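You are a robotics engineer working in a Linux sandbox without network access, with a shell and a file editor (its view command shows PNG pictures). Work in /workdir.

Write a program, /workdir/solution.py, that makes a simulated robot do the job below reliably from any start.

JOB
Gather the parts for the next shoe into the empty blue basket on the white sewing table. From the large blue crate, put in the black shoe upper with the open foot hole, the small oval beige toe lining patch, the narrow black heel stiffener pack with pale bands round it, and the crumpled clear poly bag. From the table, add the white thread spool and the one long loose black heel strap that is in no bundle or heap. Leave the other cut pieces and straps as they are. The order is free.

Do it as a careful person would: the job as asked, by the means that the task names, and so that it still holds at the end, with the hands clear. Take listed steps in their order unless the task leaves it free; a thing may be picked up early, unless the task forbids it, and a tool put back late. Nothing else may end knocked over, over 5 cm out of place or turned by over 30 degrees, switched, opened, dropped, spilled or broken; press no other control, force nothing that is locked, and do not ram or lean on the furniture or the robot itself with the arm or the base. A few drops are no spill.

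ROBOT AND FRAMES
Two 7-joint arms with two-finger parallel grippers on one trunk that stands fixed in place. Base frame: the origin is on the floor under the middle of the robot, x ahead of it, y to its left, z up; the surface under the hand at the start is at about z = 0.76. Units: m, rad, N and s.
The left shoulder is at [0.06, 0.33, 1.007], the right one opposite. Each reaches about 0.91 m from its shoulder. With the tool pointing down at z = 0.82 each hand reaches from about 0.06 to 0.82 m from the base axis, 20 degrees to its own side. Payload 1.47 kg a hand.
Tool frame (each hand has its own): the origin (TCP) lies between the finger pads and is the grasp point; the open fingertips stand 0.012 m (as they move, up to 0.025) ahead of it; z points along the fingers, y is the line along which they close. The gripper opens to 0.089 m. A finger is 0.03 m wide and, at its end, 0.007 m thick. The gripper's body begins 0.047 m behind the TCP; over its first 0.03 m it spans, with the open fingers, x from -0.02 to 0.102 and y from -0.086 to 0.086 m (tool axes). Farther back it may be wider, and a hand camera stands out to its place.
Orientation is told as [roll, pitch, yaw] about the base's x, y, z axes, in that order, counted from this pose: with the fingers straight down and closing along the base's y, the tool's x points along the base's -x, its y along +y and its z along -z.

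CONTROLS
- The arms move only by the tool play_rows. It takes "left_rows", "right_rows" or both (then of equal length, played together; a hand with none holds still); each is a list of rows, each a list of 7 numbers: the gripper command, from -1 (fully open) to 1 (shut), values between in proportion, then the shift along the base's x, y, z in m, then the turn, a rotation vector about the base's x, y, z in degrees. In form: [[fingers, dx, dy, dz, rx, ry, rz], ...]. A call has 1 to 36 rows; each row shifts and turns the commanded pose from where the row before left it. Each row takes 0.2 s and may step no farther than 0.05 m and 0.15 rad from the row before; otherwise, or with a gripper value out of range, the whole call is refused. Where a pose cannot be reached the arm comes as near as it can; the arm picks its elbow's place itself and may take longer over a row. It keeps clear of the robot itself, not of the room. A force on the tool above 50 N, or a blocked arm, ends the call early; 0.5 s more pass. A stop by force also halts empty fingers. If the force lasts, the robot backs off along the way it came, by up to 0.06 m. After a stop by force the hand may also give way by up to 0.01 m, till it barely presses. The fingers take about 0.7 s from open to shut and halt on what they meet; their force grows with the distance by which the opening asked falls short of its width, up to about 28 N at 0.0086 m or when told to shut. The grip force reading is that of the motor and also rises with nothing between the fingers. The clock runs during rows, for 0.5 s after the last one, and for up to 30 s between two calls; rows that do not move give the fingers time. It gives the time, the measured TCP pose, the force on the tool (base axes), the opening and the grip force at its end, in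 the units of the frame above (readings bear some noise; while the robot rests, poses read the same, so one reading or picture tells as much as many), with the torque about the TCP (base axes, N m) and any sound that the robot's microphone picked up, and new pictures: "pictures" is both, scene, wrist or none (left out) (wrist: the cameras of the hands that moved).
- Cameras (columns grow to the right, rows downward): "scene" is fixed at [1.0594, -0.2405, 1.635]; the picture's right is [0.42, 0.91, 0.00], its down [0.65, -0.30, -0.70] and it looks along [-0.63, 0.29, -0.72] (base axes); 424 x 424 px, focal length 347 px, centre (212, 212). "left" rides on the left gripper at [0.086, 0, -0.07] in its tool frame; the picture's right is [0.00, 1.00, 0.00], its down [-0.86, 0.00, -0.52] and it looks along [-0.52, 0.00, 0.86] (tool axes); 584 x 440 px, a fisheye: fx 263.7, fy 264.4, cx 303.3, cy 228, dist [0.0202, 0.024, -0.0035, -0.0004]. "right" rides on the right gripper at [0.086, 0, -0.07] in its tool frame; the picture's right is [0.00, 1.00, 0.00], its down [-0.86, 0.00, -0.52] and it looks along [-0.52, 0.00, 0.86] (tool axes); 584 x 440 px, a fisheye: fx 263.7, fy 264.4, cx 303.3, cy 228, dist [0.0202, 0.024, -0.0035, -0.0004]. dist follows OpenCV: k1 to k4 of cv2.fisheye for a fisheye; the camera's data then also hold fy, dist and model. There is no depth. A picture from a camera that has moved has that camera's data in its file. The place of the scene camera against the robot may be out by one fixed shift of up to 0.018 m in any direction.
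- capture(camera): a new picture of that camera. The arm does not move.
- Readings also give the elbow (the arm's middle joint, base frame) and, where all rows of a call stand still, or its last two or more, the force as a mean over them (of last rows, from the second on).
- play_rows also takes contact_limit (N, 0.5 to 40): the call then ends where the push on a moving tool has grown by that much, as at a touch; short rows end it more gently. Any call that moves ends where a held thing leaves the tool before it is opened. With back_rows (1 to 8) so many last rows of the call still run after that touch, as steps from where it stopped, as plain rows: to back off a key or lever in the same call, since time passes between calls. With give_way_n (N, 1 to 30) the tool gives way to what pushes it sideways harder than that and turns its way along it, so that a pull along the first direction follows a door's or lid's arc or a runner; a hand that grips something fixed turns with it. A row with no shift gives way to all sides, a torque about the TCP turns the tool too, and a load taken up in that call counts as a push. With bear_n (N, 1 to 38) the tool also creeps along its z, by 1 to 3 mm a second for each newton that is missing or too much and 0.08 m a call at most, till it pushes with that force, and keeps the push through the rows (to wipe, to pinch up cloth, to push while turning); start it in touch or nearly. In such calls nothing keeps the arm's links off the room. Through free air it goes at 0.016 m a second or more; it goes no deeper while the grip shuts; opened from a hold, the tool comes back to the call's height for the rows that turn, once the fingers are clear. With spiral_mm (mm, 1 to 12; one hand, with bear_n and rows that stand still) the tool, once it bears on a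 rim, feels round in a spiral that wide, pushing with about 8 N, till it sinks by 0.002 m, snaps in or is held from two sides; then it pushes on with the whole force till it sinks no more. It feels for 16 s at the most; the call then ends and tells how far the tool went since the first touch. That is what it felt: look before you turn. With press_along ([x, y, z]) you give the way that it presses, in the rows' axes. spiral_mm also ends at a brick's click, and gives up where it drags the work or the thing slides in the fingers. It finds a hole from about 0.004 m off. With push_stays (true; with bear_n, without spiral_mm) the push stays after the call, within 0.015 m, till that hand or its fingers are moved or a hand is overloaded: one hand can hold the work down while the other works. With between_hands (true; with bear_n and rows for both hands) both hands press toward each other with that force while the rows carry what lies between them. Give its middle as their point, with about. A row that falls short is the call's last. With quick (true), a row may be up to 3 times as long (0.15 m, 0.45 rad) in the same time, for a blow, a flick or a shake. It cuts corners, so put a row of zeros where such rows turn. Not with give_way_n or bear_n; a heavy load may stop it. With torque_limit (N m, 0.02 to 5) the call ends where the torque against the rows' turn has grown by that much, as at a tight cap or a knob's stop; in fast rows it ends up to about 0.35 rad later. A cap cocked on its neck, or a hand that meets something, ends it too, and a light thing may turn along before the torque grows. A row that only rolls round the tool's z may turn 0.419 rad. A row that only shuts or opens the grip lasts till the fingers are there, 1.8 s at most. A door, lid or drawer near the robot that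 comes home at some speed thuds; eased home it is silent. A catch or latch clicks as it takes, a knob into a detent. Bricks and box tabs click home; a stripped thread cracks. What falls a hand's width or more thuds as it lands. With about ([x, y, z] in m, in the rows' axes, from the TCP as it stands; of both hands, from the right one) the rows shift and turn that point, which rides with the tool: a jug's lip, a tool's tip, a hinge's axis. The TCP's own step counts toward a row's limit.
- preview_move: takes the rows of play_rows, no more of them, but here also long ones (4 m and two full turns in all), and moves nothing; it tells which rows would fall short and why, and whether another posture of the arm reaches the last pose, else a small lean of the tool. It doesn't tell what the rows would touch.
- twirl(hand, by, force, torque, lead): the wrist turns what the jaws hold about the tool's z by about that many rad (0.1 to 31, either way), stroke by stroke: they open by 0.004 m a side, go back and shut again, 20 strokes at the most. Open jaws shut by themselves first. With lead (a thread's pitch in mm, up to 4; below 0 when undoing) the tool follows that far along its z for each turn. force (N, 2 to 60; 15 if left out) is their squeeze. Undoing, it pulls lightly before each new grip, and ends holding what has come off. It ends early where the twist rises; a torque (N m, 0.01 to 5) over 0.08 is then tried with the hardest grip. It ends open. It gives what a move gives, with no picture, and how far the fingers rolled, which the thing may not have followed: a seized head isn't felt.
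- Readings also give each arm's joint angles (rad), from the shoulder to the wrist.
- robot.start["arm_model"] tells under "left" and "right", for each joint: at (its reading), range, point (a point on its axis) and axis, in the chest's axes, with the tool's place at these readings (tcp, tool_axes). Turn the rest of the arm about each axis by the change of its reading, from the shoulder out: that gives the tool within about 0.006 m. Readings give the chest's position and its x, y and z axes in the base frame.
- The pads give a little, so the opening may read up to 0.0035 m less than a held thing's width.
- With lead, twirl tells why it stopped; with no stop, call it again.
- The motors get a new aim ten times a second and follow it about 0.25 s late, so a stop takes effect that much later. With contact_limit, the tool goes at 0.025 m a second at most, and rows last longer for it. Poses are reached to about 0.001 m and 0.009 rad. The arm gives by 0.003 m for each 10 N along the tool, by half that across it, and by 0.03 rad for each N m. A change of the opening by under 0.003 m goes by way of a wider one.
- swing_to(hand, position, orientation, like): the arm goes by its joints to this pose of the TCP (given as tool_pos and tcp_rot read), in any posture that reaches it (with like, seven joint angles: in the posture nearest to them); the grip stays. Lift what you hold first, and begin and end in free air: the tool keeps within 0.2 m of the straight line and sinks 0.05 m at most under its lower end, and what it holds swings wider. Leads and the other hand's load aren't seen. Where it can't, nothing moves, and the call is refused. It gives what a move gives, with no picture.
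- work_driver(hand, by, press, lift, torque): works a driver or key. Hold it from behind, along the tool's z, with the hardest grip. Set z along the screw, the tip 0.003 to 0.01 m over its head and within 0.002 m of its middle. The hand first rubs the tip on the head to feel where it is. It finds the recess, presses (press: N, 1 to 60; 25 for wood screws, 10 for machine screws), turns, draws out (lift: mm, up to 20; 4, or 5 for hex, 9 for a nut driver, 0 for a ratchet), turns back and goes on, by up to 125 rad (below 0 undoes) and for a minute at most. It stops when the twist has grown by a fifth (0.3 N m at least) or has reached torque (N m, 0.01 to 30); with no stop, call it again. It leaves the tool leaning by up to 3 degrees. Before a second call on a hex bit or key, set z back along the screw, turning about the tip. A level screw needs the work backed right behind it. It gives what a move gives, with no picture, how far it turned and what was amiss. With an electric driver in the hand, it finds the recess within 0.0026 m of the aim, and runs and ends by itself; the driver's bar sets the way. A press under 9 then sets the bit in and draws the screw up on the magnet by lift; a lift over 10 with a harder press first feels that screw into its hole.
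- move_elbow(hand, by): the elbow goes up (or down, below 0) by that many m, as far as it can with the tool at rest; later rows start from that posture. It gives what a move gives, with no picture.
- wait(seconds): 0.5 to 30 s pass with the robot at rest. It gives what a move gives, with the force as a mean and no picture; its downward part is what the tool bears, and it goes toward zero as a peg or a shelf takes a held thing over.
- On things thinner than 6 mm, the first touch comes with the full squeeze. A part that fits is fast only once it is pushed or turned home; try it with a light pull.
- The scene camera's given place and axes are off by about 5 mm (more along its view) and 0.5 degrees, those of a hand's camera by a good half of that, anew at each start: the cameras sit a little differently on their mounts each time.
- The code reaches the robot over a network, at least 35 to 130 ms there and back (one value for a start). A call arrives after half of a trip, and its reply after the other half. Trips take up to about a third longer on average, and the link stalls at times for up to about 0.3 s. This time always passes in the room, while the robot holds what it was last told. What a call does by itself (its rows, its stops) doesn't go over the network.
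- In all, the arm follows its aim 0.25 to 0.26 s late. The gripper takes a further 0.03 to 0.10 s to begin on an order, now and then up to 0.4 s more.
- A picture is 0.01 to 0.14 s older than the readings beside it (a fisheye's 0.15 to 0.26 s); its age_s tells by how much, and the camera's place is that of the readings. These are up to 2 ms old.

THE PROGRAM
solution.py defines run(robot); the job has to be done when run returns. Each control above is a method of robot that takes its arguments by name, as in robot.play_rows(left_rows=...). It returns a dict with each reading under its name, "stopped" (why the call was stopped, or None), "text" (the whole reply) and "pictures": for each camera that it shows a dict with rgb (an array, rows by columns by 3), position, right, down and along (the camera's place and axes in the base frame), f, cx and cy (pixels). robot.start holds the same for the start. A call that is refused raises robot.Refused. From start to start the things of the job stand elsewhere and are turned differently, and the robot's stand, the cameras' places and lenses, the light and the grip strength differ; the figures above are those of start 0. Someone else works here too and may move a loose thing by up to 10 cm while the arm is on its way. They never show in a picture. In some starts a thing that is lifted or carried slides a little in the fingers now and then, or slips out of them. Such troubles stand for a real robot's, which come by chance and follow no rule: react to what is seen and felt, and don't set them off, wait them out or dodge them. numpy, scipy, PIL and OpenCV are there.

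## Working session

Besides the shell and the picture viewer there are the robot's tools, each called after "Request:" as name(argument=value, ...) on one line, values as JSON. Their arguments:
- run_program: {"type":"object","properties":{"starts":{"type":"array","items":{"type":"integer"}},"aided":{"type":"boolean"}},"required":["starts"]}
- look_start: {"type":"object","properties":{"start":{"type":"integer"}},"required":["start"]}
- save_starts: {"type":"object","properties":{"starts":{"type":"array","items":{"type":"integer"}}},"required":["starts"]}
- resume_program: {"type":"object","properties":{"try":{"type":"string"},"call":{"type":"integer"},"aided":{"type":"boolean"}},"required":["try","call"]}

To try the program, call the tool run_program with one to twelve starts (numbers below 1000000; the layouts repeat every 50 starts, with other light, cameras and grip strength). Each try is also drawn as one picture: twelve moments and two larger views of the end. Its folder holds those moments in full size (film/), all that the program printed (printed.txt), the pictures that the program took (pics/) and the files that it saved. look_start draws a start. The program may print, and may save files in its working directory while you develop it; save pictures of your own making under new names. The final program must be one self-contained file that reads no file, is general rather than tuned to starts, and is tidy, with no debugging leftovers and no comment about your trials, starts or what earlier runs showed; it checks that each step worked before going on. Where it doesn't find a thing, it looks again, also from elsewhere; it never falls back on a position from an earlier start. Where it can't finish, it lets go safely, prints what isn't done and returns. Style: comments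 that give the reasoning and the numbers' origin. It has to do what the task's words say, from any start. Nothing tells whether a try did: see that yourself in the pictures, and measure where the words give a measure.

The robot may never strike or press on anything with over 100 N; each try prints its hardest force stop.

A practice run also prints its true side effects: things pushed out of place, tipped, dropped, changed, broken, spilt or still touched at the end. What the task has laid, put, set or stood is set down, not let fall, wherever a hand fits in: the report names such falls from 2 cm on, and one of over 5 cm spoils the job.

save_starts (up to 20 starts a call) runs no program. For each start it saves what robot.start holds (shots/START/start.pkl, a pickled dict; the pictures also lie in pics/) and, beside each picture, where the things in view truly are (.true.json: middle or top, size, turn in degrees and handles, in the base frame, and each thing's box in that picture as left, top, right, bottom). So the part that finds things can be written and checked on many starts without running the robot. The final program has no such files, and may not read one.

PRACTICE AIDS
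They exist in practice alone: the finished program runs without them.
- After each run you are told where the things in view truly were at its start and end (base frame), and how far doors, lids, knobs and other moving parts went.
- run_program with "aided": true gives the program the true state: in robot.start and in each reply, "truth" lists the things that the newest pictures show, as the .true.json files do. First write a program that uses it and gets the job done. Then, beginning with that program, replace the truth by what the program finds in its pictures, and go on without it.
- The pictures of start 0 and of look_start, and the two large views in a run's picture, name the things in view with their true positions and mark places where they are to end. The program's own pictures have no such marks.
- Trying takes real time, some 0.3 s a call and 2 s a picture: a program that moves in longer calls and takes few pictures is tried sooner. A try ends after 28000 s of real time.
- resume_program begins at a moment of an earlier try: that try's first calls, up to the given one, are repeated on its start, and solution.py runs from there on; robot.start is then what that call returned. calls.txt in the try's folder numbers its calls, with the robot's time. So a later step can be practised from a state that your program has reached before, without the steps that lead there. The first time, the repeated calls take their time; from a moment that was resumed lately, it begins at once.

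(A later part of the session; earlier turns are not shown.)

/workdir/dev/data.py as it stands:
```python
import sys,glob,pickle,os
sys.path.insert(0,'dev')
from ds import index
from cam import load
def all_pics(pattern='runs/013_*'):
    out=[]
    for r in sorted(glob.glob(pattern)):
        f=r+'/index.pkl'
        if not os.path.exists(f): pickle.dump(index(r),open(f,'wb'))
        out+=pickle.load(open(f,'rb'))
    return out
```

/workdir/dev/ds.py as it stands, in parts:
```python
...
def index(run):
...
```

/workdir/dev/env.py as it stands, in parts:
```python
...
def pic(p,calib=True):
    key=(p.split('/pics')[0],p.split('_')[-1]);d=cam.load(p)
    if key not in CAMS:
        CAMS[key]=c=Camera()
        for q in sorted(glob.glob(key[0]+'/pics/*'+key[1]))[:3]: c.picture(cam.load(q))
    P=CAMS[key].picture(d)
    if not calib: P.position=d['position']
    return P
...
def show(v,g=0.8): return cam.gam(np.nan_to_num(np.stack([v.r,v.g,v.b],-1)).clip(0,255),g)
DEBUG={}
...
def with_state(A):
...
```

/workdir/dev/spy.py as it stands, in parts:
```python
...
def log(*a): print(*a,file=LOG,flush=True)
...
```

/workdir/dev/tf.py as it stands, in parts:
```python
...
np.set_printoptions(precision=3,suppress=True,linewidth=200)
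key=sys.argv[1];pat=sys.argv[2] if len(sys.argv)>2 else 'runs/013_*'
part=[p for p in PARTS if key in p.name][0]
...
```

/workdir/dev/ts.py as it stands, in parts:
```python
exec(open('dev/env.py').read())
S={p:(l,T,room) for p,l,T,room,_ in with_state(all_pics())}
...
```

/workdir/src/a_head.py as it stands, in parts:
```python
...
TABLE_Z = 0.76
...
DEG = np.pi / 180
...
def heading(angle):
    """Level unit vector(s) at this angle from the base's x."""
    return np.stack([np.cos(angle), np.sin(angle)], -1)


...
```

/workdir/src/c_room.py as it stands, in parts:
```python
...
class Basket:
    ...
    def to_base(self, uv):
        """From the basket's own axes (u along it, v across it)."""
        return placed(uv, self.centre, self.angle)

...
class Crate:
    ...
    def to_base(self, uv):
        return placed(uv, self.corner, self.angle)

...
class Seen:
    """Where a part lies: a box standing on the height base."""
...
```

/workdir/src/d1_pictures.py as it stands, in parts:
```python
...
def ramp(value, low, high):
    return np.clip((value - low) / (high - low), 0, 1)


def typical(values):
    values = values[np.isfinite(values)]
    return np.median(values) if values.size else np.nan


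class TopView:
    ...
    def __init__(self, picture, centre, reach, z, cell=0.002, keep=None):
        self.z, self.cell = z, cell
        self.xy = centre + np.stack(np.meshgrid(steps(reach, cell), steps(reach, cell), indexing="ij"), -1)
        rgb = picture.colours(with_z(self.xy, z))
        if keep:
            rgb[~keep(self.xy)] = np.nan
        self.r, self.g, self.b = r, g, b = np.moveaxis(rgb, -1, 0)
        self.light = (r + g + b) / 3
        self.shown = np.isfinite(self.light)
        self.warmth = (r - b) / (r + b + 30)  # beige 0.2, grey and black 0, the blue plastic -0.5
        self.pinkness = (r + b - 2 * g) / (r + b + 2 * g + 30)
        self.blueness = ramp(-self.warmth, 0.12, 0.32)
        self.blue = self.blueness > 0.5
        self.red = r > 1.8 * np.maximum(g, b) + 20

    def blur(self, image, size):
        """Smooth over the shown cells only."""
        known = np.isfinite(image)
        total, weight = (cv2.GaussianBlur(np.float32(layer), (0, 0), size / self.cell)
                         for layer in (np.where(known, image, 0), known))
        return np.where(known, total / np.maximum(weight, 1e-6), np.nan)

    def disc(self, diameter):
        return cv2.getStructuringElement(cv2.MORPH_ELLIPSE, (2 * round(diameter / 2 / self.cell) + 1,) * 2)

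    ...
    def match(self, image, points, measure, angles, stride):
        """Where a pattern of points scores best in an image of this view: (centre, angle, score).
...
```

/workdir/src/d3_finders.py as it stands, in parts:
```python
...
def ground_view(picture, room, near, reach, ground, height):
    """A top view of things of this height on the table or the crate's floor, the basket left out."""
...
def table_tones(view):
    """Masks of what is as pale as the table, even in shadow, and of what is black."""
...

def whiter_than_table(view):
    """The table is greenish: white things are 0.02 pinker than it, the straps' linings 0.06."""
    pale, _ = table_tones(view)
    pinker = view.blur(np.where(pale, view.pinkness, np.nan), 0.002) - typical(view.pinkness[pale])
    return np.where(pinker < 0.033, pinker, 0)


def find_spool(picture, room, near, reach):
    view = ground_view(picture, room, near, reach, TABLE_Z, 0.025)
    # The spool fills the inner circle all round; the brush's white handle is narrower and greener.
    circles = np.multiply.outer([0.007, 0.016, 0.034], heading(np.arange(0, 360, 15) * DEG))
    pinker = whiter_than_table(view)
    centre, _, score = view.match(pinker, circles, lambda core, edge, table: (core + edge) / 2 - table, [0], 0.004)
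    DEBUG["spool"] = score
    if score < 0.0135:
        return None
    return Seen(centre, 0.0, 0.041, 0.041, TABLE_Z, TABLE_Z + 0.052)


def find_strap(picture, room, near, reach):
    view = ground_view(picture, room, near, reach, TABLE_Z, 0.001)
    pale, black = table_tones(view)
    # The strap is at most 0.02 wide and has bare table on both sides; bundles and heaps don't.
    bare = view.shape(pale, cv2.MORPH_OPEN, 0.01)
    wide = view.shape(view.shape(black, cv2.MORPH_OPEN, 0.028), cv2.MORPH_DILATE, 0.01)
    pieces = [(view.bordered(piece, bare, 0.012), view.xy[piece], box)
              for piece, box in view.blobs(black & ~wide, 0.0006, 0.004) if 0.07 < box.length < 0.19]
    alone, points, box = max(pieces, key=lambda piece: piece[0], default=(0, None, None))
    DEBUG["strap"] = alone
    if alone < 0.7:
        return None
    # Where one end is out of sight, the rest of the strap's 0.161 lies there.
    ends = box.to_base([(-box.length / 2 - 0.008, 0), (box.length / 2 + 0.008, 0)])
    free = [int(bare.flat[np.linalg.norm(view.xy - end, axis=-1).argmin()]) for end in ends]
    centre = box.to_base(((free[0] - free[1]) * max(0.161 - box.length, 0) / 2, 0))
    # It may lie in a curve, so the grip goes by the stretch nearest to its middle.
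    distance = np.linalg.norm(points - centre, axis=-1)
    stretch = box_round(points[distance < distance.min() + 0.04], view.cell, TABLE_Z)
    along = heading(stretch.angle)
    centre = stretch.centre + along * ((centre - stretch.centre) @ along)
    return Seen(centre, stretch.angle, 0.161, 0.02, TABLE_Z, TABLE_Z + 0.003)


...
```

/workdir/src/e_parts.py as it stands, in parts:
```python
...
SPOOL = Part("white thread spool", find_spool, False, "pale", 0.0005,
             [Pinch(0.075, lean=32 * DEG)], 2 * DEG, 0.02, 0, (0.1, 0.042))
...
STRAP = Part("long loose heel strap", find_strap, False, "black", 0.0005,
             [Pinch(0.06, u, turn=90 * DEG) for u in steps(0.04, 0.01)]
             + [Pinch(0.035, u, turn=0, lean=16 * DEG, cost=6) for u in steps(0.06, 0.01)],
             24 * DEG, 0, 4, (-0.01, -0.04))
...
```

View /tmp/m.png

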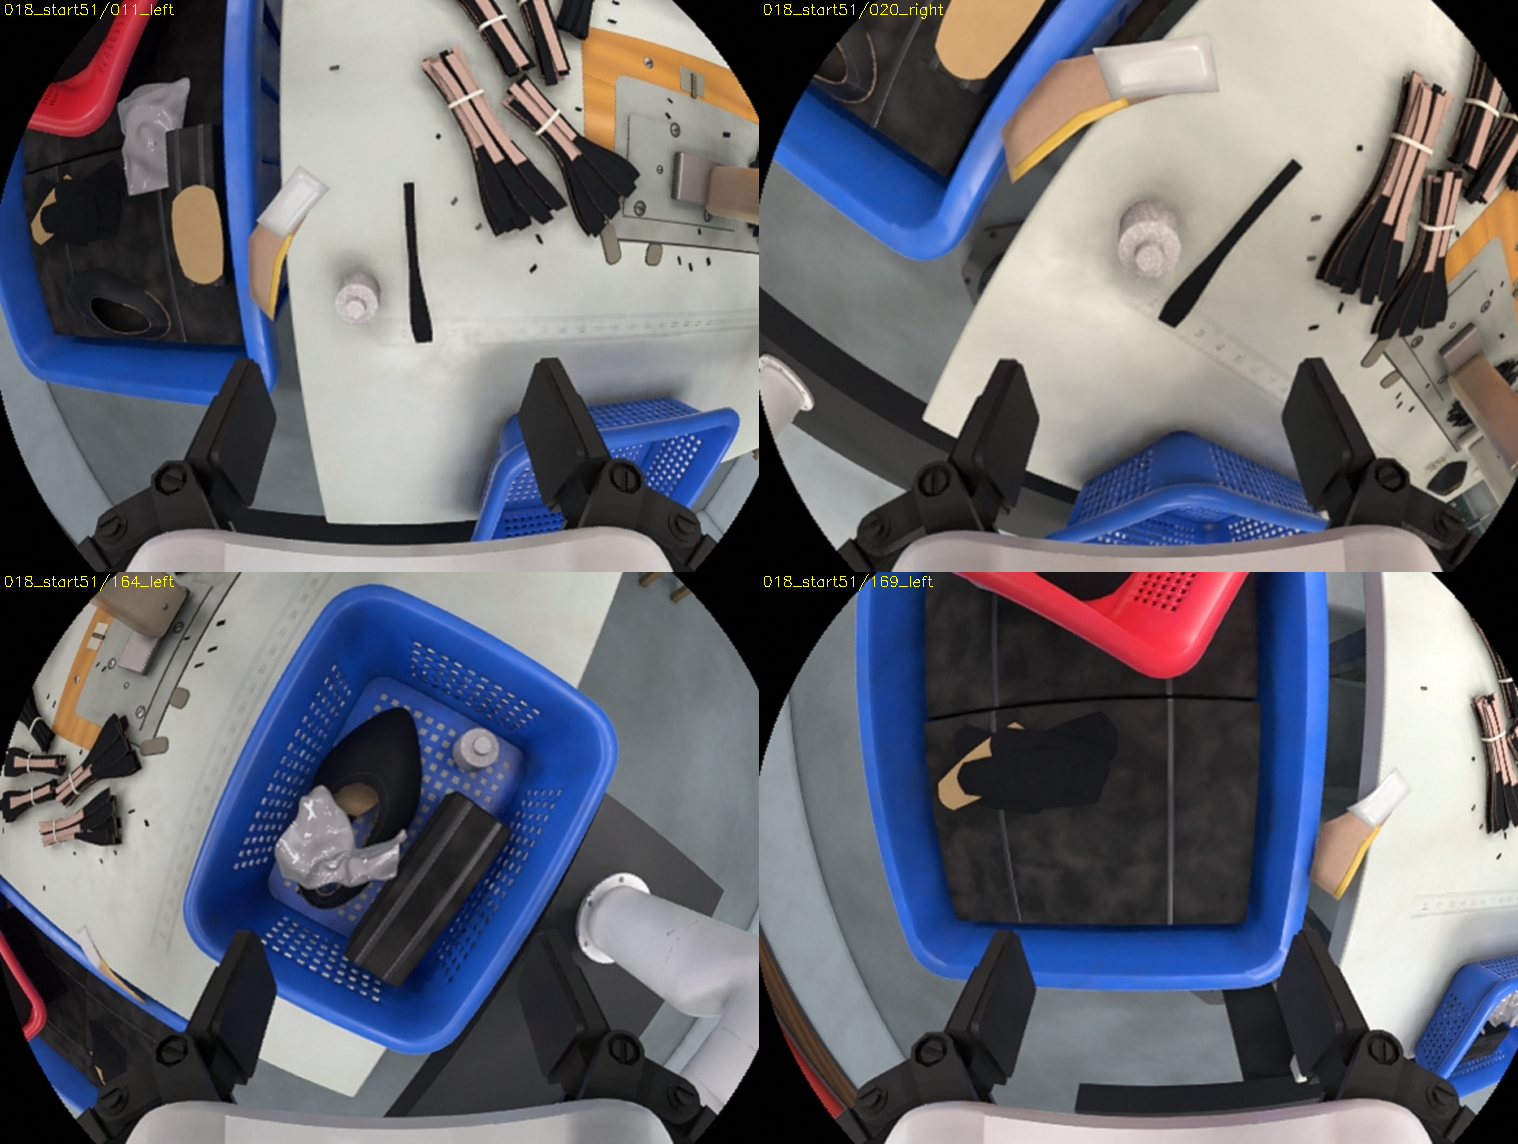

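```bash
cd /workdir && cat > dev/sp.py <<'E'
exec(open('dev/env.py').read())
np.set_printoptions(precision=3,suppress=True,linewidth=200)
A=with_state(all_pics('runs/018_*')+all_pics('runs/013_*'))
tiles=[];seenk=set()
for p,l,T,room,now in A:
    if 'scene' in p: continue
    true=l in('search '+SPOOL.name,'close '+SPOOL.name)
    P=None
    if not(true or l in('sweep','search '+STRAP.name,'close '+STRAP.name)): continue
    P=pic(p)
    near=room.crate.to_base((0.21,-0.15))
    view=ground_view(P,room,near,0.42,TABLE_Z,0.025)
    circles=np.multiply.outer([0.007,0.016,0.034],heading(np.arange(0,360,15)*DEG))
    pinker=whiter_than_table(view)
    c,_,s=view.match(pinker,circles,lambda core,edge,table:(core+edge)/2-table,[0],0.004)
    ok=np.linalg.norm(c-T[SPOOL.name]['centre'][:2])<0.015
    d=np.linalg.norm(view.xy-c,axis=-1)
    L=np.nanmean(view.light[d<0.016])/np.nanmedian(view.light[(d>0.034)&(d<0.05)])
    print(p[5:].replace('/pics',''),l[:12],ok,'%.4f'%s,c-room.crate.corner,'L %.2f'%L,'pink %.4f'%np.nanmean(pinker[d<0.016]))
    i,j=np.unravel_index(d.argmin(),d.shape)
    im=np.pad(show(view),((30,30),(30,30),(0,0)))[i:i+60,j:j+60];pk=np.pad(np.nan_to_num(pinker),30)[i:i+60,j:j+60]
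    tiles.append(np.vstack([im,np.repeat((pk*8000).clip(0,255)[...,None],3,-1)]).astype(np.uint8))
while len(tiles)%14: tiles.append(tiles[0]*0)
M=np.vstack([np.hstack(tiles[r:r+14]) for r in range(0,len(tiles),14)])
cv2.imwrite('/tmp/m.png',cv2.resize(M[...,::-1],None,fx=1.9,fy=1.9,interpolation=cv2.INTER_CUBIC))
E
python3 dev/sp.py 2>&1 | grep -v Warn
```

```text
018_start100/011_left.png search white True 0.0178 [ 0.106 -0.118] L 0.95 pink 0.0162
018_start100/014_left.png close white  True 0.0200 [ 0.107 -0.119] L 0.96 pink 0.0153
018_start100/033_left.png search long  False 0.0112 [ 0.269 -0.062] L 1.04 pink 0.0096
018_start100/037_left.png close long l False 0.0128 [ 0.163 -0.415] L 0.87 pink 0.0143
018_start100/164_left.png sweep False 0.0116 [ 0.271 -0.062] L 1.04 pink 0.0098
018_start100/166_left.png sweep False 0.0106 [ 0.278 -0.047] L 1.03 pink 0.0081
018_start51/011_left.png search white True 0.0183 [ 0.186 -0.119] L 0.97 pink 0.0151
018_start51/020_right.png close white  True 0.0194 [ 0.184 -0.118] L 1.03 pink 0.0170
018_start51/039_right.png search long  False 0.0141 [ 0.064 -0.389] L 0.78 pink 0.0234
018_start51/047_left.png close long l False 0.0130 [ 0.066 -0.309] L 0.82 pink 0.0188
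018_start51/167_left.png sweep False 0.0132 [ 0.066 -0.393] L 0.82 pink 0.0229
018_start51/169_left.png sweep False 0.0204 [ 0.066 -0.38 ] L 0.84 pink 0.0269
018_start54/011_left.png search white True 0.0171 [ 0.164 -0.1  ] L 1.12 pink 0.0170
018_start54/014_left.png close white  True 0.0159 [ 0.169 -0.101] L 1.07 pink 0.0159
018_start54/032_left.png search long  False 0.0116 [ 0.271 -0.062] L 1.04 pink 0.0108
018_start54/035_left.png close long l False 0.0113 [ 0.11  -0.258] L 0.79 pink 0.0185
018_start54/142_left.png sweep False 0.0118 [ 0.27  -0.062] L 1.04 pink 0.0105
018_start54/145_left.png sweep False 0.0102 [ 0.278 -0.044] L 1.03 pink 0.0075
018_start55/011_left.png search white True 0.0181 [ 0.178 -0.137] L 1.04 pink 0.0173
018_start55/014_left.png close white  True 0.0170 [ 0.175 -0.137] L 1.05 pink 0.0159
018_start55/033_left.png search long  False 0.0112 [ 0.271 -0.062] L 1.05 pink 0.0103
018_start55/041_right.png close long l False 0.0114 [ 0.139 -0.222] L 0.64 pink 0.0118
018_start55/154_left.png sweep False 0.0117 [ 0.271 -0.062] L 1.04 pink 0.0107
018_start55/156_left.png sweep False 0.0103 [ 0.146 -0.305] L 0.73 pink 0.0172
013_start102/005_left.png search white True 0.0200 [ 0.289 -0.139] L 1.02 pink 0.0180
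013_start102/008_left.png close white  True 0.0196 [ 0.286 -0.138] L 1.02 pink 0.0173
013_start102/027_left.png search long  False 0.0134 [ 0.272 -0.062] L 1.05 pink 0.0145
013_start102/030_left.png close long l False 0.0126 [ 0.261 -0.059] L 1.01 pink 0.0124
013_start109/005_left.png search white True 0.0160 [ 0.167 -0.215] L 0.99 pink 0.0166
013_start109/013_right.png close white  True 0.0180 [ 0.164 -0.218] L 1.06 pink 0.0180
013_start109/033_right.png search long  False 0.0140 [ 0.169 -0.416] L 0.92 pink 0.0212
013_start109/036_right.png close long l False 0.0175 [ 0.168 -0.408] L 0.89 pink 0.0216
013_start125/005_left.png search white True 0.0198 [ 0.164 -0.1  ] L 0.99 pink 0.0169
013_start125/013_right.png close white  True 0.0197 [ 0.165 -0.104] L 0.97 pink 0.0173
013_start125/033_right.png search long  False 0.0122 [ 0.273 -0.062] L 1.05 pink 0.0110
013_start125/036_right.png close long l False 0.0118 [ 0.26  -0.061] L 1.03 pink 0.0103
013_start14/006_left.png search white True 0.0204 [ 0.301 -0.126] L 0.98 pink 0.0168
013_start14/009_left.png close white  True 0.0197 [ 0.3   -0.126] L 0.98 pink 0.0180
013_start14/028_left.png search long  False 0.0111 [ 0.273 -0.06 ] L 1.03 pink 0.0101
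013_start14/031_left.png close long l False 0.0157 [ 0.154 -0.314] L 0.80 pink 0.0185
013_start53/005_left.png search white True 0.0211 [ 0.308 -0.14 ] L 1.01 pink 0.0193
013_start53/007_left.png close white  True 0.0212 [ 0.307 -0.14 ] L 1.05 pink 0.0187
013_start53/027_left.png search long  False 0.0133 [ 0.271 -0.062] L 1.13 pink 0.0139
013_start53/035_right.png close long l False 0.0129 [ 0.277 -0.068] L 1.12 pink 0.0134
013_start53/057_right.png search long  False 0.0125 [ 0.271 -0.062] L 1.06 pink 0.0122
013_start53/060_right.png close long l False 0.0114 [-0.06  -0.209] L 0.77 pink 0.0165
013_start53/075_right.png search long  False 0.0147 [-0.012 -0.234] L 0.83 pink 0.0199
013_start53/082_right.png search long  False 0.0145 [-0.013 -0.235] L 0.85 pink 0.0194
013_start60/006_left.png search white True 0.0186 [ 0.293 -0.119] L 0.99 pink 0.0156
013_start60/009_left.png close white  True 0.0185 [ 0.289 -0.118] L 1.02 pink 0.0158
013_start60/028_left.png search long  False 0.0101 [ 0.272 -0.061] L 1.03 pink 0.0093
013_start60/031_left.png close long l False 0.0142 [ 0.129 -0.185] L 0.66 pink 0.0162
013_start68/006_left.png search white True 0.0192 [ 0.173 -0.087] L 0.97 pink 0.0162
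013_start68/015_right.png close white  True 0.0211 [ 0.171 -0.084] L 0.97 pink 0.0182
013_start68/034_right.png search long  False 0.0120 [ 0.27  -0.062] L 1.05 pink 0.0107
013_start68/042_left.png close long l False 0.0114 [ 0.041 -0.298] L 0.77 pink 0.0164
013_start81/005_left.png search white True 0.0182 [ 0.305 -0.095] L 0.99 pink 0.0151
013_start81/008_left.png close white  True 0.0181 [ 0.303 -0.098] L 0.87 pink 0.0182
013_start81/028_left.png search long  False 0.0136 [ 0.134 -0.401] L 0.76 pink 0.0250
013_start81/031_left.png close long l False 0.0153 [ 0.131 -0.417] L 0.79 pink 0.0187
```

View /tmp/m.png

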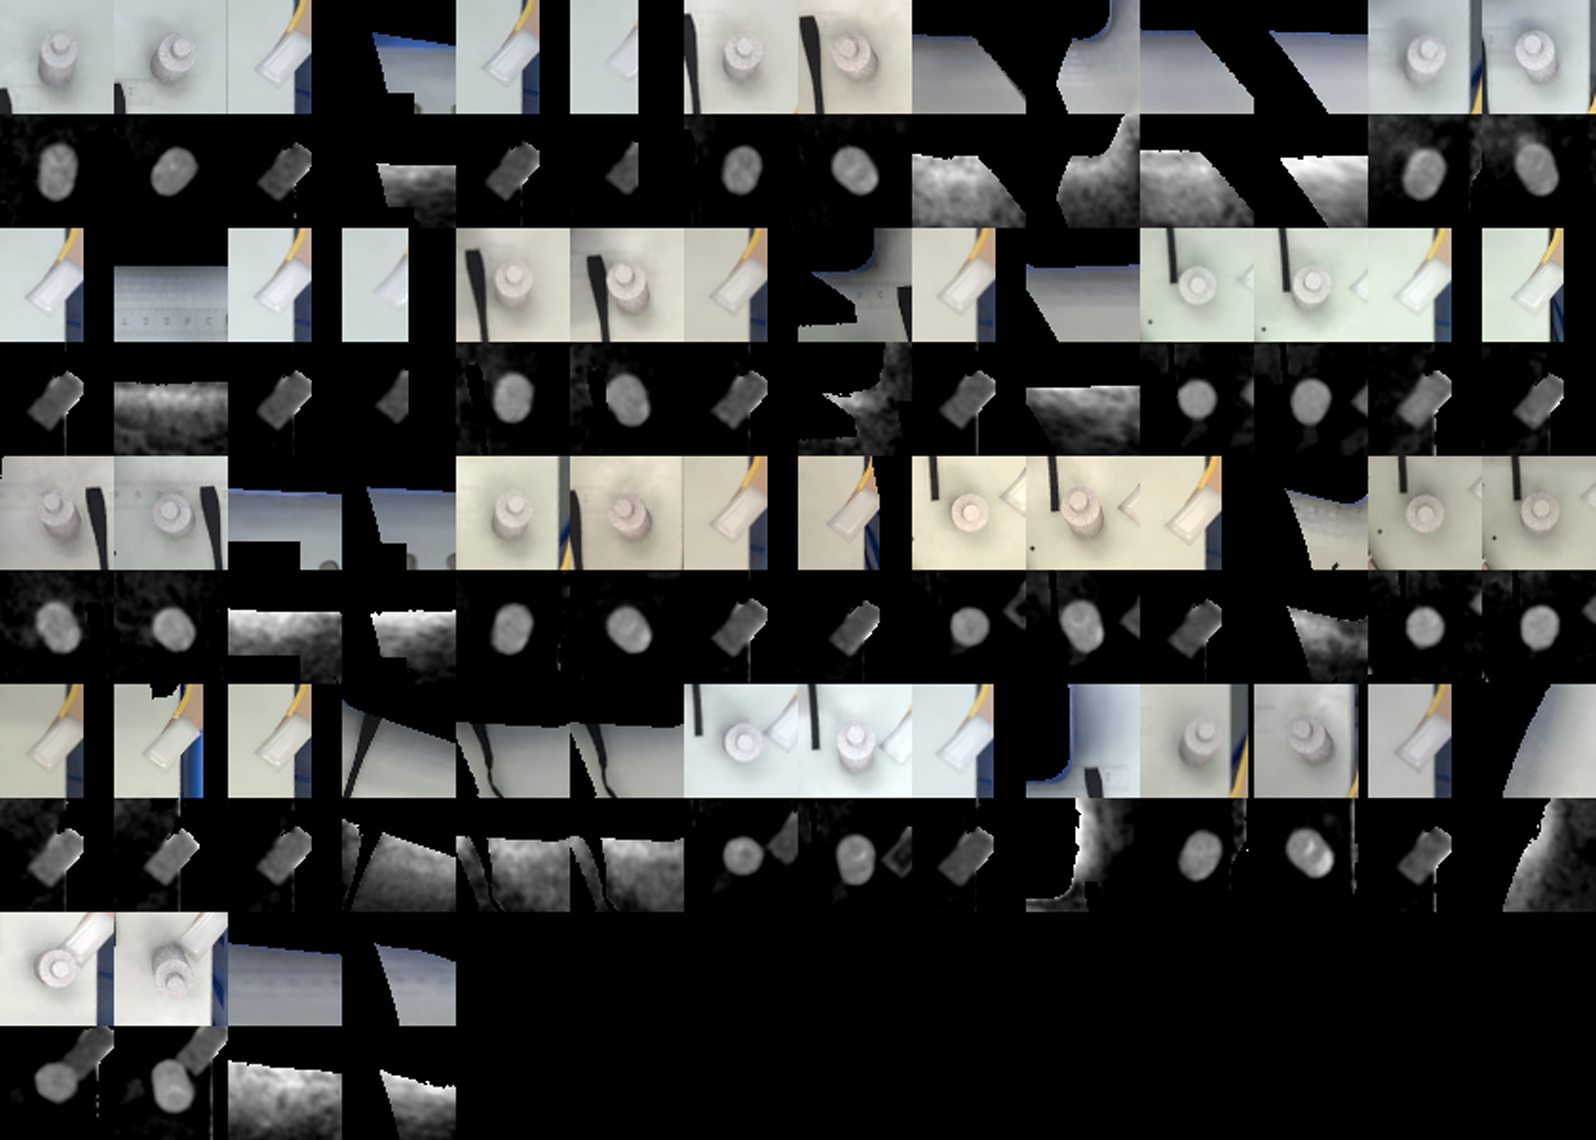

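```bash
cd /workdir && cat > dev/sp2.py <<'E'
exec(open('dev/env.py').read())
np.set_printoptions(precision=3,suppress=True,linewidth=200)
A=with_state(all_pics('runs/018_*')+all_pics('runs/013_*'))
for p,l,T,room,now in A:
    if 'scene' in p: continue
    true=l in('search '+SPOOL.name,'close '+SPOOL.name)
    if not(true or l in('sweep','search '+STRAP.name)): continue
    P=pic(p)
    near=room.crate.to_base((0.21,-0.15))
    out=[]
    for name,c,z in ([('spool',np.array(T[SPOOL.name]['centre'][:2]),0.025)] if true else [])+[('handle',room.crate.to_base((0.272,-0.062)),0.025)]:
        view=ground_view(P,room,c,0.1,TABLE_Z,z)
        pale,_=table_tones(view)
        d=np.linalg.norm(view.xy-c,axis=-1)
        dr=np.log(view.r/view.g);db=np.log(view.b/view.g)
        ring=pale&(d>0.04)&(d<0.08)
        lt=np.log(view.light)
        tex=view.blur(lt,0.002)-view.blur(lt,0.005)
        v1=ground_view(P,room,c,0.1,TABLE_Z,z)
        out.append('%s dr %.3f db %.3f tex %.4f'%(name,np.nanmedian(dr[d<0.012])-np.nanmedian(dr[ring]),np.nanmedian(db[d<0.012])-np.nanmedian(db[ring]),np.nanstd((lt-view.blur(lt,0.003))[d<0.012])))
    print(p[5:].replace('/pics',''),l[:8],*out,sep=' | ')
E
python3 dev/sp2.py 2>&1 | grep -v -i -e Warn -e return
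```

```text
  dr=np.log(view.r/view.g);db=np.log(view.b/view.g)
018_start100/011_left.png | search w | spool dr 0.048 db 0.030 tex 0.0558 | handle dr 0.023 db 0.041 tex 0.0292
018_start100/014_left.png | close wh | spool dr 0.047 db 0.035 tex 0.0843 | handle dr 0.020 db 0.042 tex 0.2074
018_start100/033_left.png | search l | handle dr 0.022 db 0.040 tex 0.0284
018_start100/164_left.png | sweep | handle dr 0.021 db 0.040 tex 0.0272
018_start100/166_left.png | sweep | handle dr 0.000 db 0.021 tex 0.0187
018_start51/011_left.png | search w | spool dr 0.039 db 0.034 tex 0.0631 | handle dr 0.013 db 0.037 tex 0.0211
018_start51/020_right.png | close wh | spool dr 0.041 db 0.039 tex 0.0668 | handle dr 0.015 db 0.042 tex 0.0131
018_start51/039_right.png | search l | handle dr 0.017 db 0.041 tex 0.0283
018_start51/167_left.png | sweep | handle dr 0.013 db 0.036 tex 0.0182
018_start51/169_left.png | sweep | handle dr -0.001 db 0.012 tex 0.0135
018_start54/011_left.png | search w | spool dr 0.048 db 0.019 tex 0.0496 | handle dr 0.023 db 0.036 tex 0.0285
018_start54/014_left.png | close wh | spool dr 0.048 db 0.022 tex 0.0467 | handle dr 0.018 db 0.042 tex 0.0117
018_start54/032_left.png | search l | handle dr 0.021 db 0.034 tex 0.0342
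018_start54/142_left.png | sweep | handle dr 0.022 db 0.035 tex 0.0307
018_start54/145_left.png | sweep | handle dr -0.001 db 0.017 tex 0.0252
018_start55/011_left.png | search w | spool dr 0.045 db 0.035 tex 0.0511 | handle dr 0.018 db 0.040 tex 0.0234
018_start55/014_left.png | close wh | spool dr 0.046 db 0.031 tex 0.0633 | handle dr 0.019 db 0.041 tex 0.0313
018_start55/033_left.png | search l | handle dr 0.020 db 0.039 tex 0.0234
018_start55/154_left.png | sweep | handle dr 0.021 db 0.039 tex 0.0342
018_start55/156_left.png | sweep | handle dr 0.001 db 0.012 tex 0.0149
013_start102/005_left.png | search w | spool dr 0.038 db 0.041 tex 0.0458 | handle dr 0.018 db 0.045 tex 0.0187
013_start102/008_left.png | close wh | spool dr 0.041 db 0.033 tex 0.0592 | handle dr 0.018 db 0.039 tex 0.0142
013_start102/027_left.png | search l | handle dr 0.019 db 0.044 tex 0.0184
013_start109/005_left.png | search w | spool dr 0.038 db 0.030 tex 0.0618 | handle dr 0.019 db 0.042 tex 0.0274
013_start109/013_right.png | close wh | spool dr 0.039 db 0.035 tex 0.0645 | handle dr 0.024 db 0.040 tex 0.2377
013_start109/033_right.png | search l | handle dr 0.020 db 0.039 tex 0.0244
013_start125/005_left.png | search w | spool dr 0.041 db 0.038 tex 0.0633 | handle dr 0.019 db 0.042 tex 0.0238
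013_start125/013_right.png | close wh | spool dr 0.041 db 0.040 tex 0.0715 | handle dr 0.015 db 0.041 tex 0.0210
013_start125/033_right.png | search l | handle dr 0.021 db 0.041 tex 0.0214
013_start14/006_left.png | search w | spool dr 0.043 db 0.042 tex 0.0767 | handle dr 0.002 db 0.039 tex 0.0213
013_start14/009_left.png | close wh | spool dr 0.043 db 0.035 tex 0.0699 | handle dr 0.014 db 0.031 tex 0.0583
013_start14/028_left.png | search l | handle dr 0.019 db 0.040 tex 0.0238
013_start53/005_left.png | search w | spool dr 0.044 db 0.037 tex 0.0650 | handle dr 0.023 db 0.033 tex 0.0229
013_start53/007_left.png | close wh | spool dr 0.047 db 0.033 tex 0.0556 | handle dr 0.023 db 0.030 tex 0.0139
013_start53/027_left.png | search l | handle dr 0.024 db 0.034 tex 0.0237
013_start53/057_right.png | search l | handle dr 0.021 db 0.040 tex 0.0244
013_start53/075_right.png | search l | handle dr 0.023 db 0.041 tex 0.0229
013_start53/082_right.png | search l | handle dr 0.023 db 0.042 tex 0.0242
013_start60/006_left.png | search w | spool dr 0.039 db 0.037 tex 0.0556 | handle dr 0.016 db 0.030 tex 0.0146
013_start60/009_left.png | close wh | spool dr 0.043 db 0.032 tex 0.0539 | handle dr 0.016 db 0.011 tex 0.0431
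013_start60/028_left.png | search l | handle dr 0.017 db 0.032 tex 0.0145
013_start68/006_left.png | search w | spool dr 0.044 db 0.039 tex 0.0649 | handle dr 0.021 db 0.040 tex 0.0203
013_start68/015_right.png | close wh | spool dr 0.043 db 0.041 tex 0.0575 | handle dr 0.017 db 0.041 tex 0.0228
013_start68/034_right.png | search l | handle dr 0.022 db 0.039 tex 0.0295
013_start81/005_left.png | search w | spool dr 0.043 db 0.040 tex 0.0779 | handle dr 0.017 db 0.036 tex 0.0223
013_start81/008_left.png | close wh | spool dr 0.039 db 0.045 tex 0.0813 | handle dr 0.018 db 0.037 tex 0.1534
013_start81/028_left.png | search l | handle dr 0.022 db 0.036 tex 0.0248
```

```bash
cd /workdir && python3 - <<'E'
import re
p='src/d1_pictures.py';s=open(p).read()
s=s.replace("""        self.pinkness = (r + b - 2 * g) / (r + b + 2 * g + 30)
""","""        self.redness = (r - g) / (r + g + 30)
""")
open(p,'w').write(s)
p='src/d3_finders.py';s=open(p).read()
old=s[s.index("def whiter_than_table"):s.index("def find_strap")]
new='''def whiter_than_table(view):
    """The table is greenish. The spool is 0.02 redder than it, the brush's handle 0.01, and
    the straps' linings, which don't count, 0.09."""
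    pale, _ = table_tones(view)
    redder = view.blur(np.where(pale, view.redness, np.nan), 0.002) - typical(view.redness[pale])
    redder[redder > 0.04] = np.nan
    return np.nan_to_num(redder - view.blur(redder, 0.04).clip(None, 0))  # the basket's shadow is blue


def find_spool(picture, room, near, reach):
    view = ground_view(picture, room, near, reach, TABLE_Z, 0.025)
    circles = np.multiply.outer([0.007, 0.016, 0.034], heading(np.arange(0, 360, 15) * DEG))
    centre, _, score = view.match(whiter_than_table(view), circles,
                                  lambda core, edge, table: (core + edge) / 2 - table.clip(0), [0], 0.004)
    DEBUG["spool"] = score
    if score < 0.0125:
        return None
    return Seen(centre, 0.0, 0.041, 0.041, TABLE_Z, TABLE_Z + 0.052)


'''
s=s.replace(old,new)
open(p,'w').write(s)
E
sed -i 's/lambda core,edge,table:(core+edge)\/2-table,/lambda core,edge,table:(core+edge)\/2-table.clip(0),/; s/ok=np.linalg.norm(c-T\[SPOOL.name\]\[.centre.\]\[:2\])<0.015/ok=np.round(1000*np.linalg.norm(c-T[SPOOL.name]["centre"][:2]))/' dev/sp.py; python3 dev/sp.py 2>&1 | grep -v Warn | cut -c1-80
```

```text
018_start100/011_left.png search white 2.0 0.0208 [ 0.107 -0.118] L 0.94 pink 0.
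018_start100/014_left.png close white  1.0 0.0222 [ 0.107 -0.119] L 0.96 pink 0.
018_start100/033_left.png search long  143.0 0.0166 [ 0.241 -0.367] L 0.69 pink 
018_start100/037_left.png close long l 463.0 0.0133 [ 0.526 -0.217] L 3.22 pink 
018_start100/164_left.png sweep 143.0 0.0163 [ 0.24  -0.368] L 0.71 pink 0.0163
018_start100/166_left.png sweep 271.0 0.0098 [ 0.329 -0.257] L 2.79 pink 0.0071
018_start51/011_left.png search white 255.0 0.0200 [ 0.241 -0.367] L 0.67 pink 0
018_start51/020_right.png close white  2.0 0.0184 [ 0.185 -0.119] L 1.03 pink 0.
018_start51/039_right.png search long  394.0 0.0188 [ 0.242 -0.367] L 0.65 pink 
018_start51/047_left.png close long l 577.0 0.0099 [ 0.245 -0.079] L 1.02 pink 0
018_start51/167_left.png sweep 392.0 0.0192 [ 0.24  -0.369] L 0.67 pink 0.0203
018_start51/169_left.png sweep 590.0 0.0101 [ 0.386 -0.221] L 1.08 pink 0.0095
018_start54/011_left.png search white 4.0 0.0201 [ 0.171 -0.102] L 1.06 pink 0.0
018_start54/014_left.png close white  4.0 0.0216 [ 0.171 -0.101] L 1.05 pink 0.0
018_start54/032_left.png search long  307.0 0.0182 [ 0.241 -0.369] L 0.63 pink 0
018_start54/035_left.png close long l 425.0 0.0088 [ 0.246 -0.081] L 0.94 pink 0
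018_start54/142_left.png sweep 307.0 0.0178 [ 0.24  -0.368] L 0.63 pink 0.0190
018_start54/145_left.png sweep 476.0 0.0102 [ 0.385 -0.22 ] L 0.98 pink 0.0093
018_start55/011_left.png search white 5.0 0.0201 [ 0.18  -0.137] L 1.01 pink 0.0
018_start55/014_left.png close white  3.0 0.0212 [ 0.178 -0.138] L 1.02 pink 0.0
018_start55/033_left.png search long  192.0 0.0177 [ 0.242 -0.368] L 0.74 pink 0
018_start55/041_right.png close long l 178.0 0.0135 [ 0.236 -0.346] L 0.67 pink 
018_start55/154_left.png sweep 191.0 0.0177 [ 0.241 -0.368] L 0.75 pink 0.0187
018_start55/156_left.png sweep 265.0 0.0125 [ 0.331 -0.261] L 1.95 pink 0.0108
013_start102/005_left.png search white 2.0 0.0186 [ 0.29  -0.139] L 1.02 pink 0.
013_start102/008_left.png close white  4.0 0.0199 [ 0.292 -0.14 ] L 1.00 pink 0.
013_start102/027_left.png search long  300.0 0.0173 [ 0.242 -0.368] L 0.68 pink 
013_start102/030_left.png close long l 279.0 0.0129 [ 0.237 -0.343] L 0.67 pink 
013_start109/005_left.png search white 6.0 0.0190 [ 0.171 -0.213] L 0.95 pink 0.
013_start109/013_right.png close white  4.0 0.0192 [ 0.169 -0.213] L 1.06 pink 0
013_start109/033_right.png search long  161.0 0.0166 [ 0.241 -0.366] L 0.66 pink
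013_start109/036_right.png close long l 158.0 0.0134 [ 0.231 -0.345] L 0.67 pink
013_start125/005_left.png search white 4.0 0.0197 [ 0.168 -0.102] L 0.95 pink 0.
013_start125/013_right.png close white  7.0 0.0189 [ 0.171 -0.1  ] L 0.94 pink 0
013_start125/033_right.png search long  226.0 0.0170 [ 0.242 -0.366] L 0.71 pink
013_start125/036_right.png close long l 232.0 0.0127 [ 0.229 -0.341] L 0.72 pink
013_start14/006_left.png search white 4.0 0.0211 [ 0.302 -0.127] L 0.99 pink 0.0
013_start14/009_left.png close white  4.0 0.0225 [ 0.301 -0.126] L 0.97 pink 0.0
013_start14/028_left.png search long  307.0 0.0183 [ 0.241 -0.367] L 0.77 pink 0
013_start14/031_left.png close long l 481.0 0.0083 [ 0.248 -0.081] L 1.01 pink 0
013_start53/005_left.png search white 2.0 0.0209 [ 0.308 -0.141] L 1.02 pink 0.0
013_start53/007_left.png close white  3.0 0.0216 [ 0.309 -0.141] L 1.04 pink 0.0
013_start53/027_left.png search long  257.0 0.0176 [ 0.238 -0.368] L 0.63 pink 0
013_start53/035_right.png close long l 252.0 0.0157 [ 0.251 -0.355] L 0.59 pink 
013_start53/057_right.png search long  630.0 0.0184 [ 0.241 -0.364] L 0.65 pink 
013_start53/060_right.png close long l 428.0 0.0082 [-0.138 -0.518] L 1.76 pink 
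013_start53/075_right.png search long  565.0 0.0182 [ 0.241 -0.365] L 0.65 pink 
013_start53/082_right.png search long  565.0 0.0186 [ 0.241 -0.365] L 0.64 pink 
013_start60/006_left.png search white 2.0 0.0191 [ 0.294 -0.118] L 0.99 pink 0.0
013_start60/009_left.png close white  3.0 0.0211 [ 0.294 -0.118] L 1.01 pink 0.0
013_start60/028_left.png search long  241.0 0.0166 [ 0.242 -0.367] L 0.68 pink 0
013_start60/031_left.png close long l 255.0 0.0166 [ 0.25 -0.35] L 0.66 pink 0.0
013_start68/006_left.png search white 5.0 0.0201 [ 0.175 -0.086] L 0.97 pink 0.0
013_start68/015_right.png close white  3.0 0.0206 [ 0.173 -0.084] L 0.97 pink 0.
013_start68/034_right.png search long  399.0 0.0170 [ 0.241 -0.367] L 0.65 pink 
013_start68/042_left.png close long l 596.0 0.0107 [ 0.247 -0.084] L 1.03 pink 0
013_start81/005_left.png search white 2.0 0.0196 [ 0.305 -0.096] L 0.99 pink 0.0
013_start81/008_left.png close white  358.0 0.0148 [ 0.518 -0.384] L 2.16 pink 0
013_start81/028_left.png search long  177.0 0.0178 [ 0.24  -0.365] L 0.84 pink 0
013_start81/031_left.png close long l 167.0 0.0150 [ 0.228 -0.346] L 0.81 pink 0
```

View /tmp/m.png

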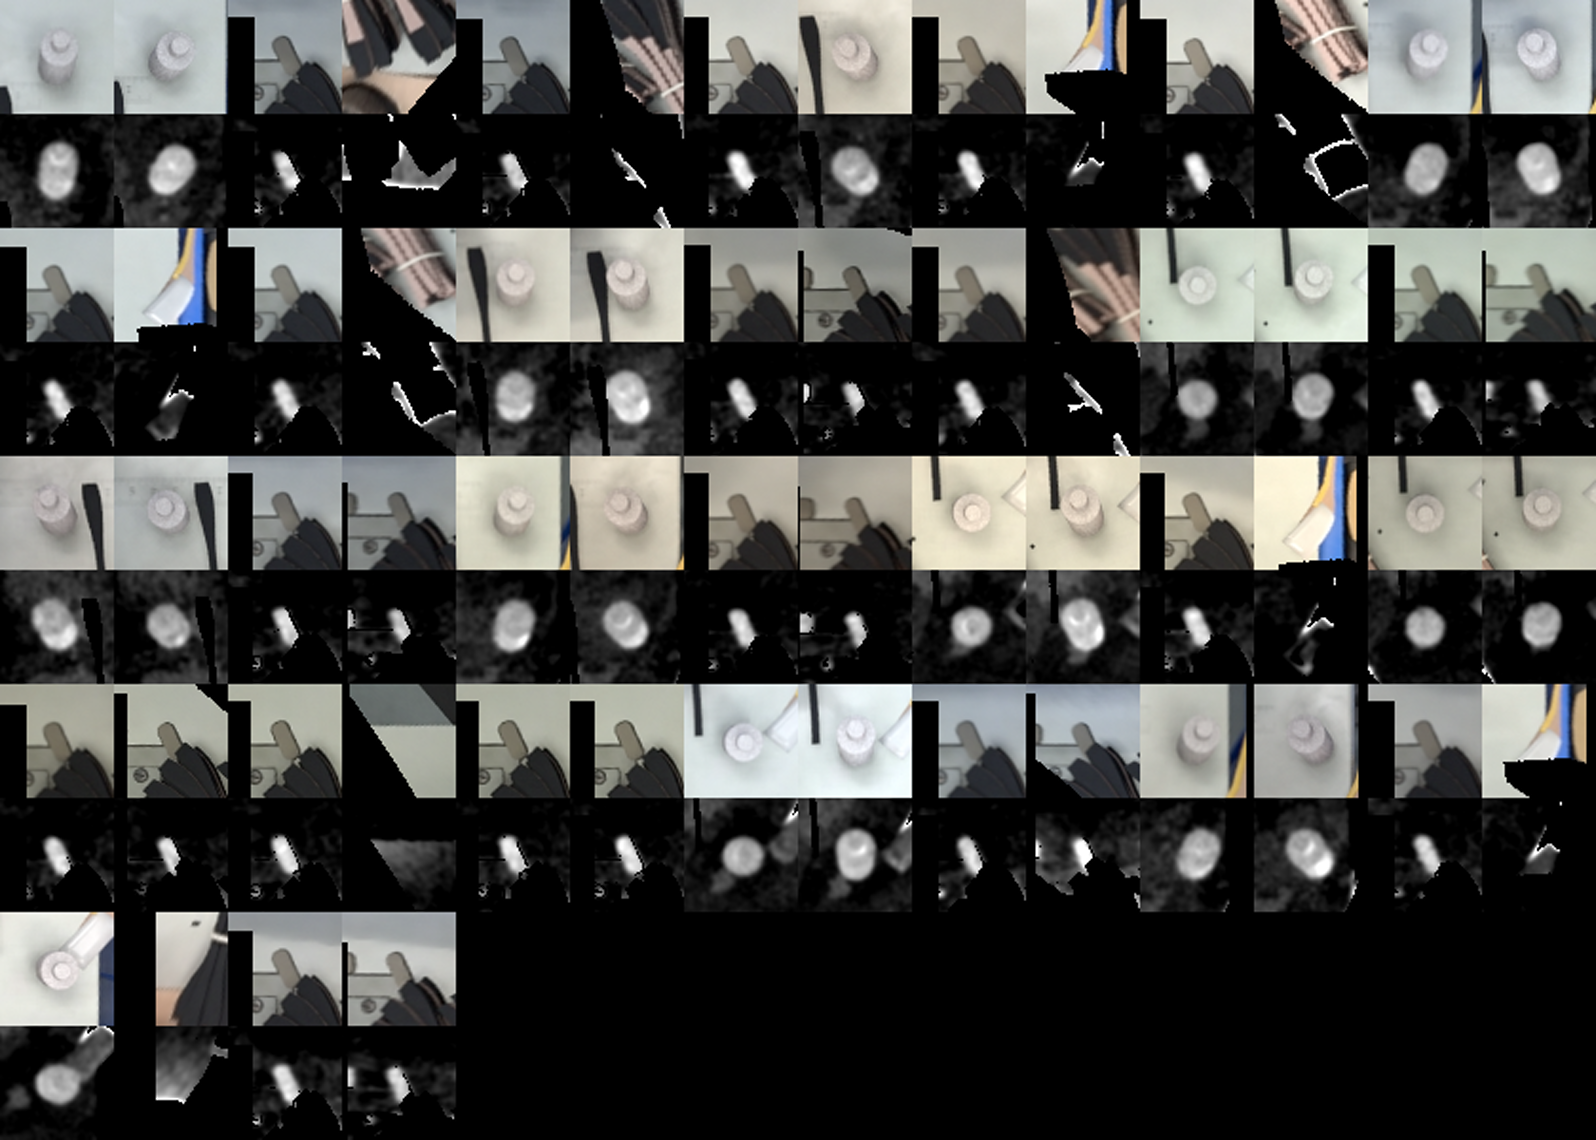

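```bash
cd /workdir && python3 - <<'E'
p='src/d3_finders.py';s=open(p).read()
old=s[s.index("def whiter_than_table"):s.index("def find_strap")]
new='''def whiter_than_table(view):
    """From 0 to 1. The table is greenish: the spool is 0.02 redder than it, the brush's handle
    0.01, and the straps' linings, which don't count, 0.09."""
    pale, _ = table_tones(view)
    redder = view.blur(np.where(pale, view.redness, np.nan), 0.002) - typical(view.redness[pale])
    redder[redder > 0.045] = np.nan
    redder -= view.blur(redder, 0.04).clip(None, 0)  # the basket's shadow is blue
    return np.float32(np.nan_to_num(ramp(redder, 0.007, 0.017)))


def find_spool(picture, room, near, reach):
    view = ground_view(picture, room, near, reach, TABLE_Z, 0.025)
    broad = cv2.morphologyEx(whiter_than_table(view), cv2.MORPH_OPEN, view.disc(0.026))
    circles = np.multiply.outer([0.007, 0.017, 0.034], heading(np.arange(0, 360, 15) * DEG))
    centre, _, score = view.match(view.blur(broad, 0.003), circles,
                                  lambda core, edge, table: (core + edge) / 2 - table, [0], 0.004)
    DEBUG["spool"] = score
    if score < 0.5:
        return None
    return Seen(centre, 0.0, 0.041, 0.041, TABLE_Z, TABLE_Z + 0.052)


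'''
s=s.replace(old,new)
open(p,'w').write(s)
E
cat > dev/sp.py <<'E'
exec(open('dev/env.py').read())
np.set_printoptions(precision=3,suppress=True,linewidth=200)
A=with_state(all_pics('runs/018_*')+all_pics('runs/013_*'))
tr=[];fa=[]
for p,l,T,room,now in A:
    if 'scene' in p: continue
    true=l in('search '+SPOOL.name,'close '+SPOOL.name)
    if not(true or l in('sweep','search '+STRAP.name,'close '+STRAP.name)): continue
    P=pic(p);c=np.array(T[SPOOL.name]['centre'][:2])
    near,reach=(c+0.004,0.24) if l=='close '+SPOOL.name else (room.crate.to_base((0.21,-0.15)),0.42)
    f=find_spool(P,room,near,reach)
    if true: tr.append((round(DEBUG['spool'],2),f and round(1000*np.linalg.norm(f.centre-c))))
    else: fa.append(round(DEBUG['spool'],2))
print(np.array(tr,float).T);print(np.sort(fa))
E
python3 dev/sp.py 2>&1 | grep -v Warn
```

```text
[[0.94 0.96 0.9  0.95 0.96 0.97 0.97 0.97 0.87 0.93 0.96 0.95 0.96 0.95 0.91 0.96 0.87 0.89 0.9  0.96 0.96 0.96 0.93 0.56]
 [2.   1.   4.   1.   1.   1.   2.   1.   1.   1.   2.   1.   2.   3.   4.   1.   2.   2.   3.   1.   3.   0.   3.   7.  ]]
[0.   0.   0.   0.01 0.01 0.02 0.03 0.04 0.04 0.05 0.06 0.06 0.08 0.08 0.09 0.09 0.09 0.09 0.1  0.1  0.11 0.11 0.11 0.12 0.12 0.14 0.15 0.16 0.2  0.23 0.24 0.24 0.28 0.3  0.42 0.52]
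```

```bash
cd /workdir && cat > dev/sp3.py <<'E'
exec(open('dev/env.py').read())
A=with_state(all_pics('runs/018_*')+all_pics('runs/013_*'))
tiles=[]
for p,l,T,room,now in A:
    if 'scene' in p: continue
    true=l in('search '+SPOOL.name,'close '+SPOOL.name)
    if not(true or l in('sweep','search '+STRAP.name,'close '+STRAP.name)): continue
    P=pic(p);c=np.array(T[SPOOL.name]['centre'][:2])
    near,reach=(c+0.004,0.24) if l=='close '+SPOOL.name else (room.crate.to_base((0.21,-0.15)),0.42)
    f=find_spool(P,room,near,reach);s=DEBUG['spool']
    if (true and s<0.8) or (not true and s>0.27):
        print(p,l,s,f and f.centre-room.crate.corner)
        view=ground_view(P,room,near,reach,TABLE_Z,0.025)
        im=np.vstack([show(view),np.repeat(255*whiter_than_table(view)[...,None],3,-1)]).astype(np.uint8)
        tiles.append(cv2.resize(im,(400,800)))
cv2.imwrite('/tmp/m.png',np.hstack(tiles)[...,::-1])
E
python3 dev/sp3.py 2>&1 | grep -v Warn
```

```text
runs/018_start55/pics/041_right.png close long loose heel strap 0.42211756110191345 None
runs/013_start102/pics/030_left.png close long loose heel strap 0.2996198534965515 None
runs/013_start60/pics/031_left.png close long loose heel strap 0.5169251561164856 [ 0.27742529 -0.07190753]
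runs/013_start81/pics/008_left.png close white thread spool 0.5604673027992249 [ 0.31003681 -0.09720302]
runs/013_start81/pics/031_left.png close long loose heel strap 0.2775397002696991 None
```

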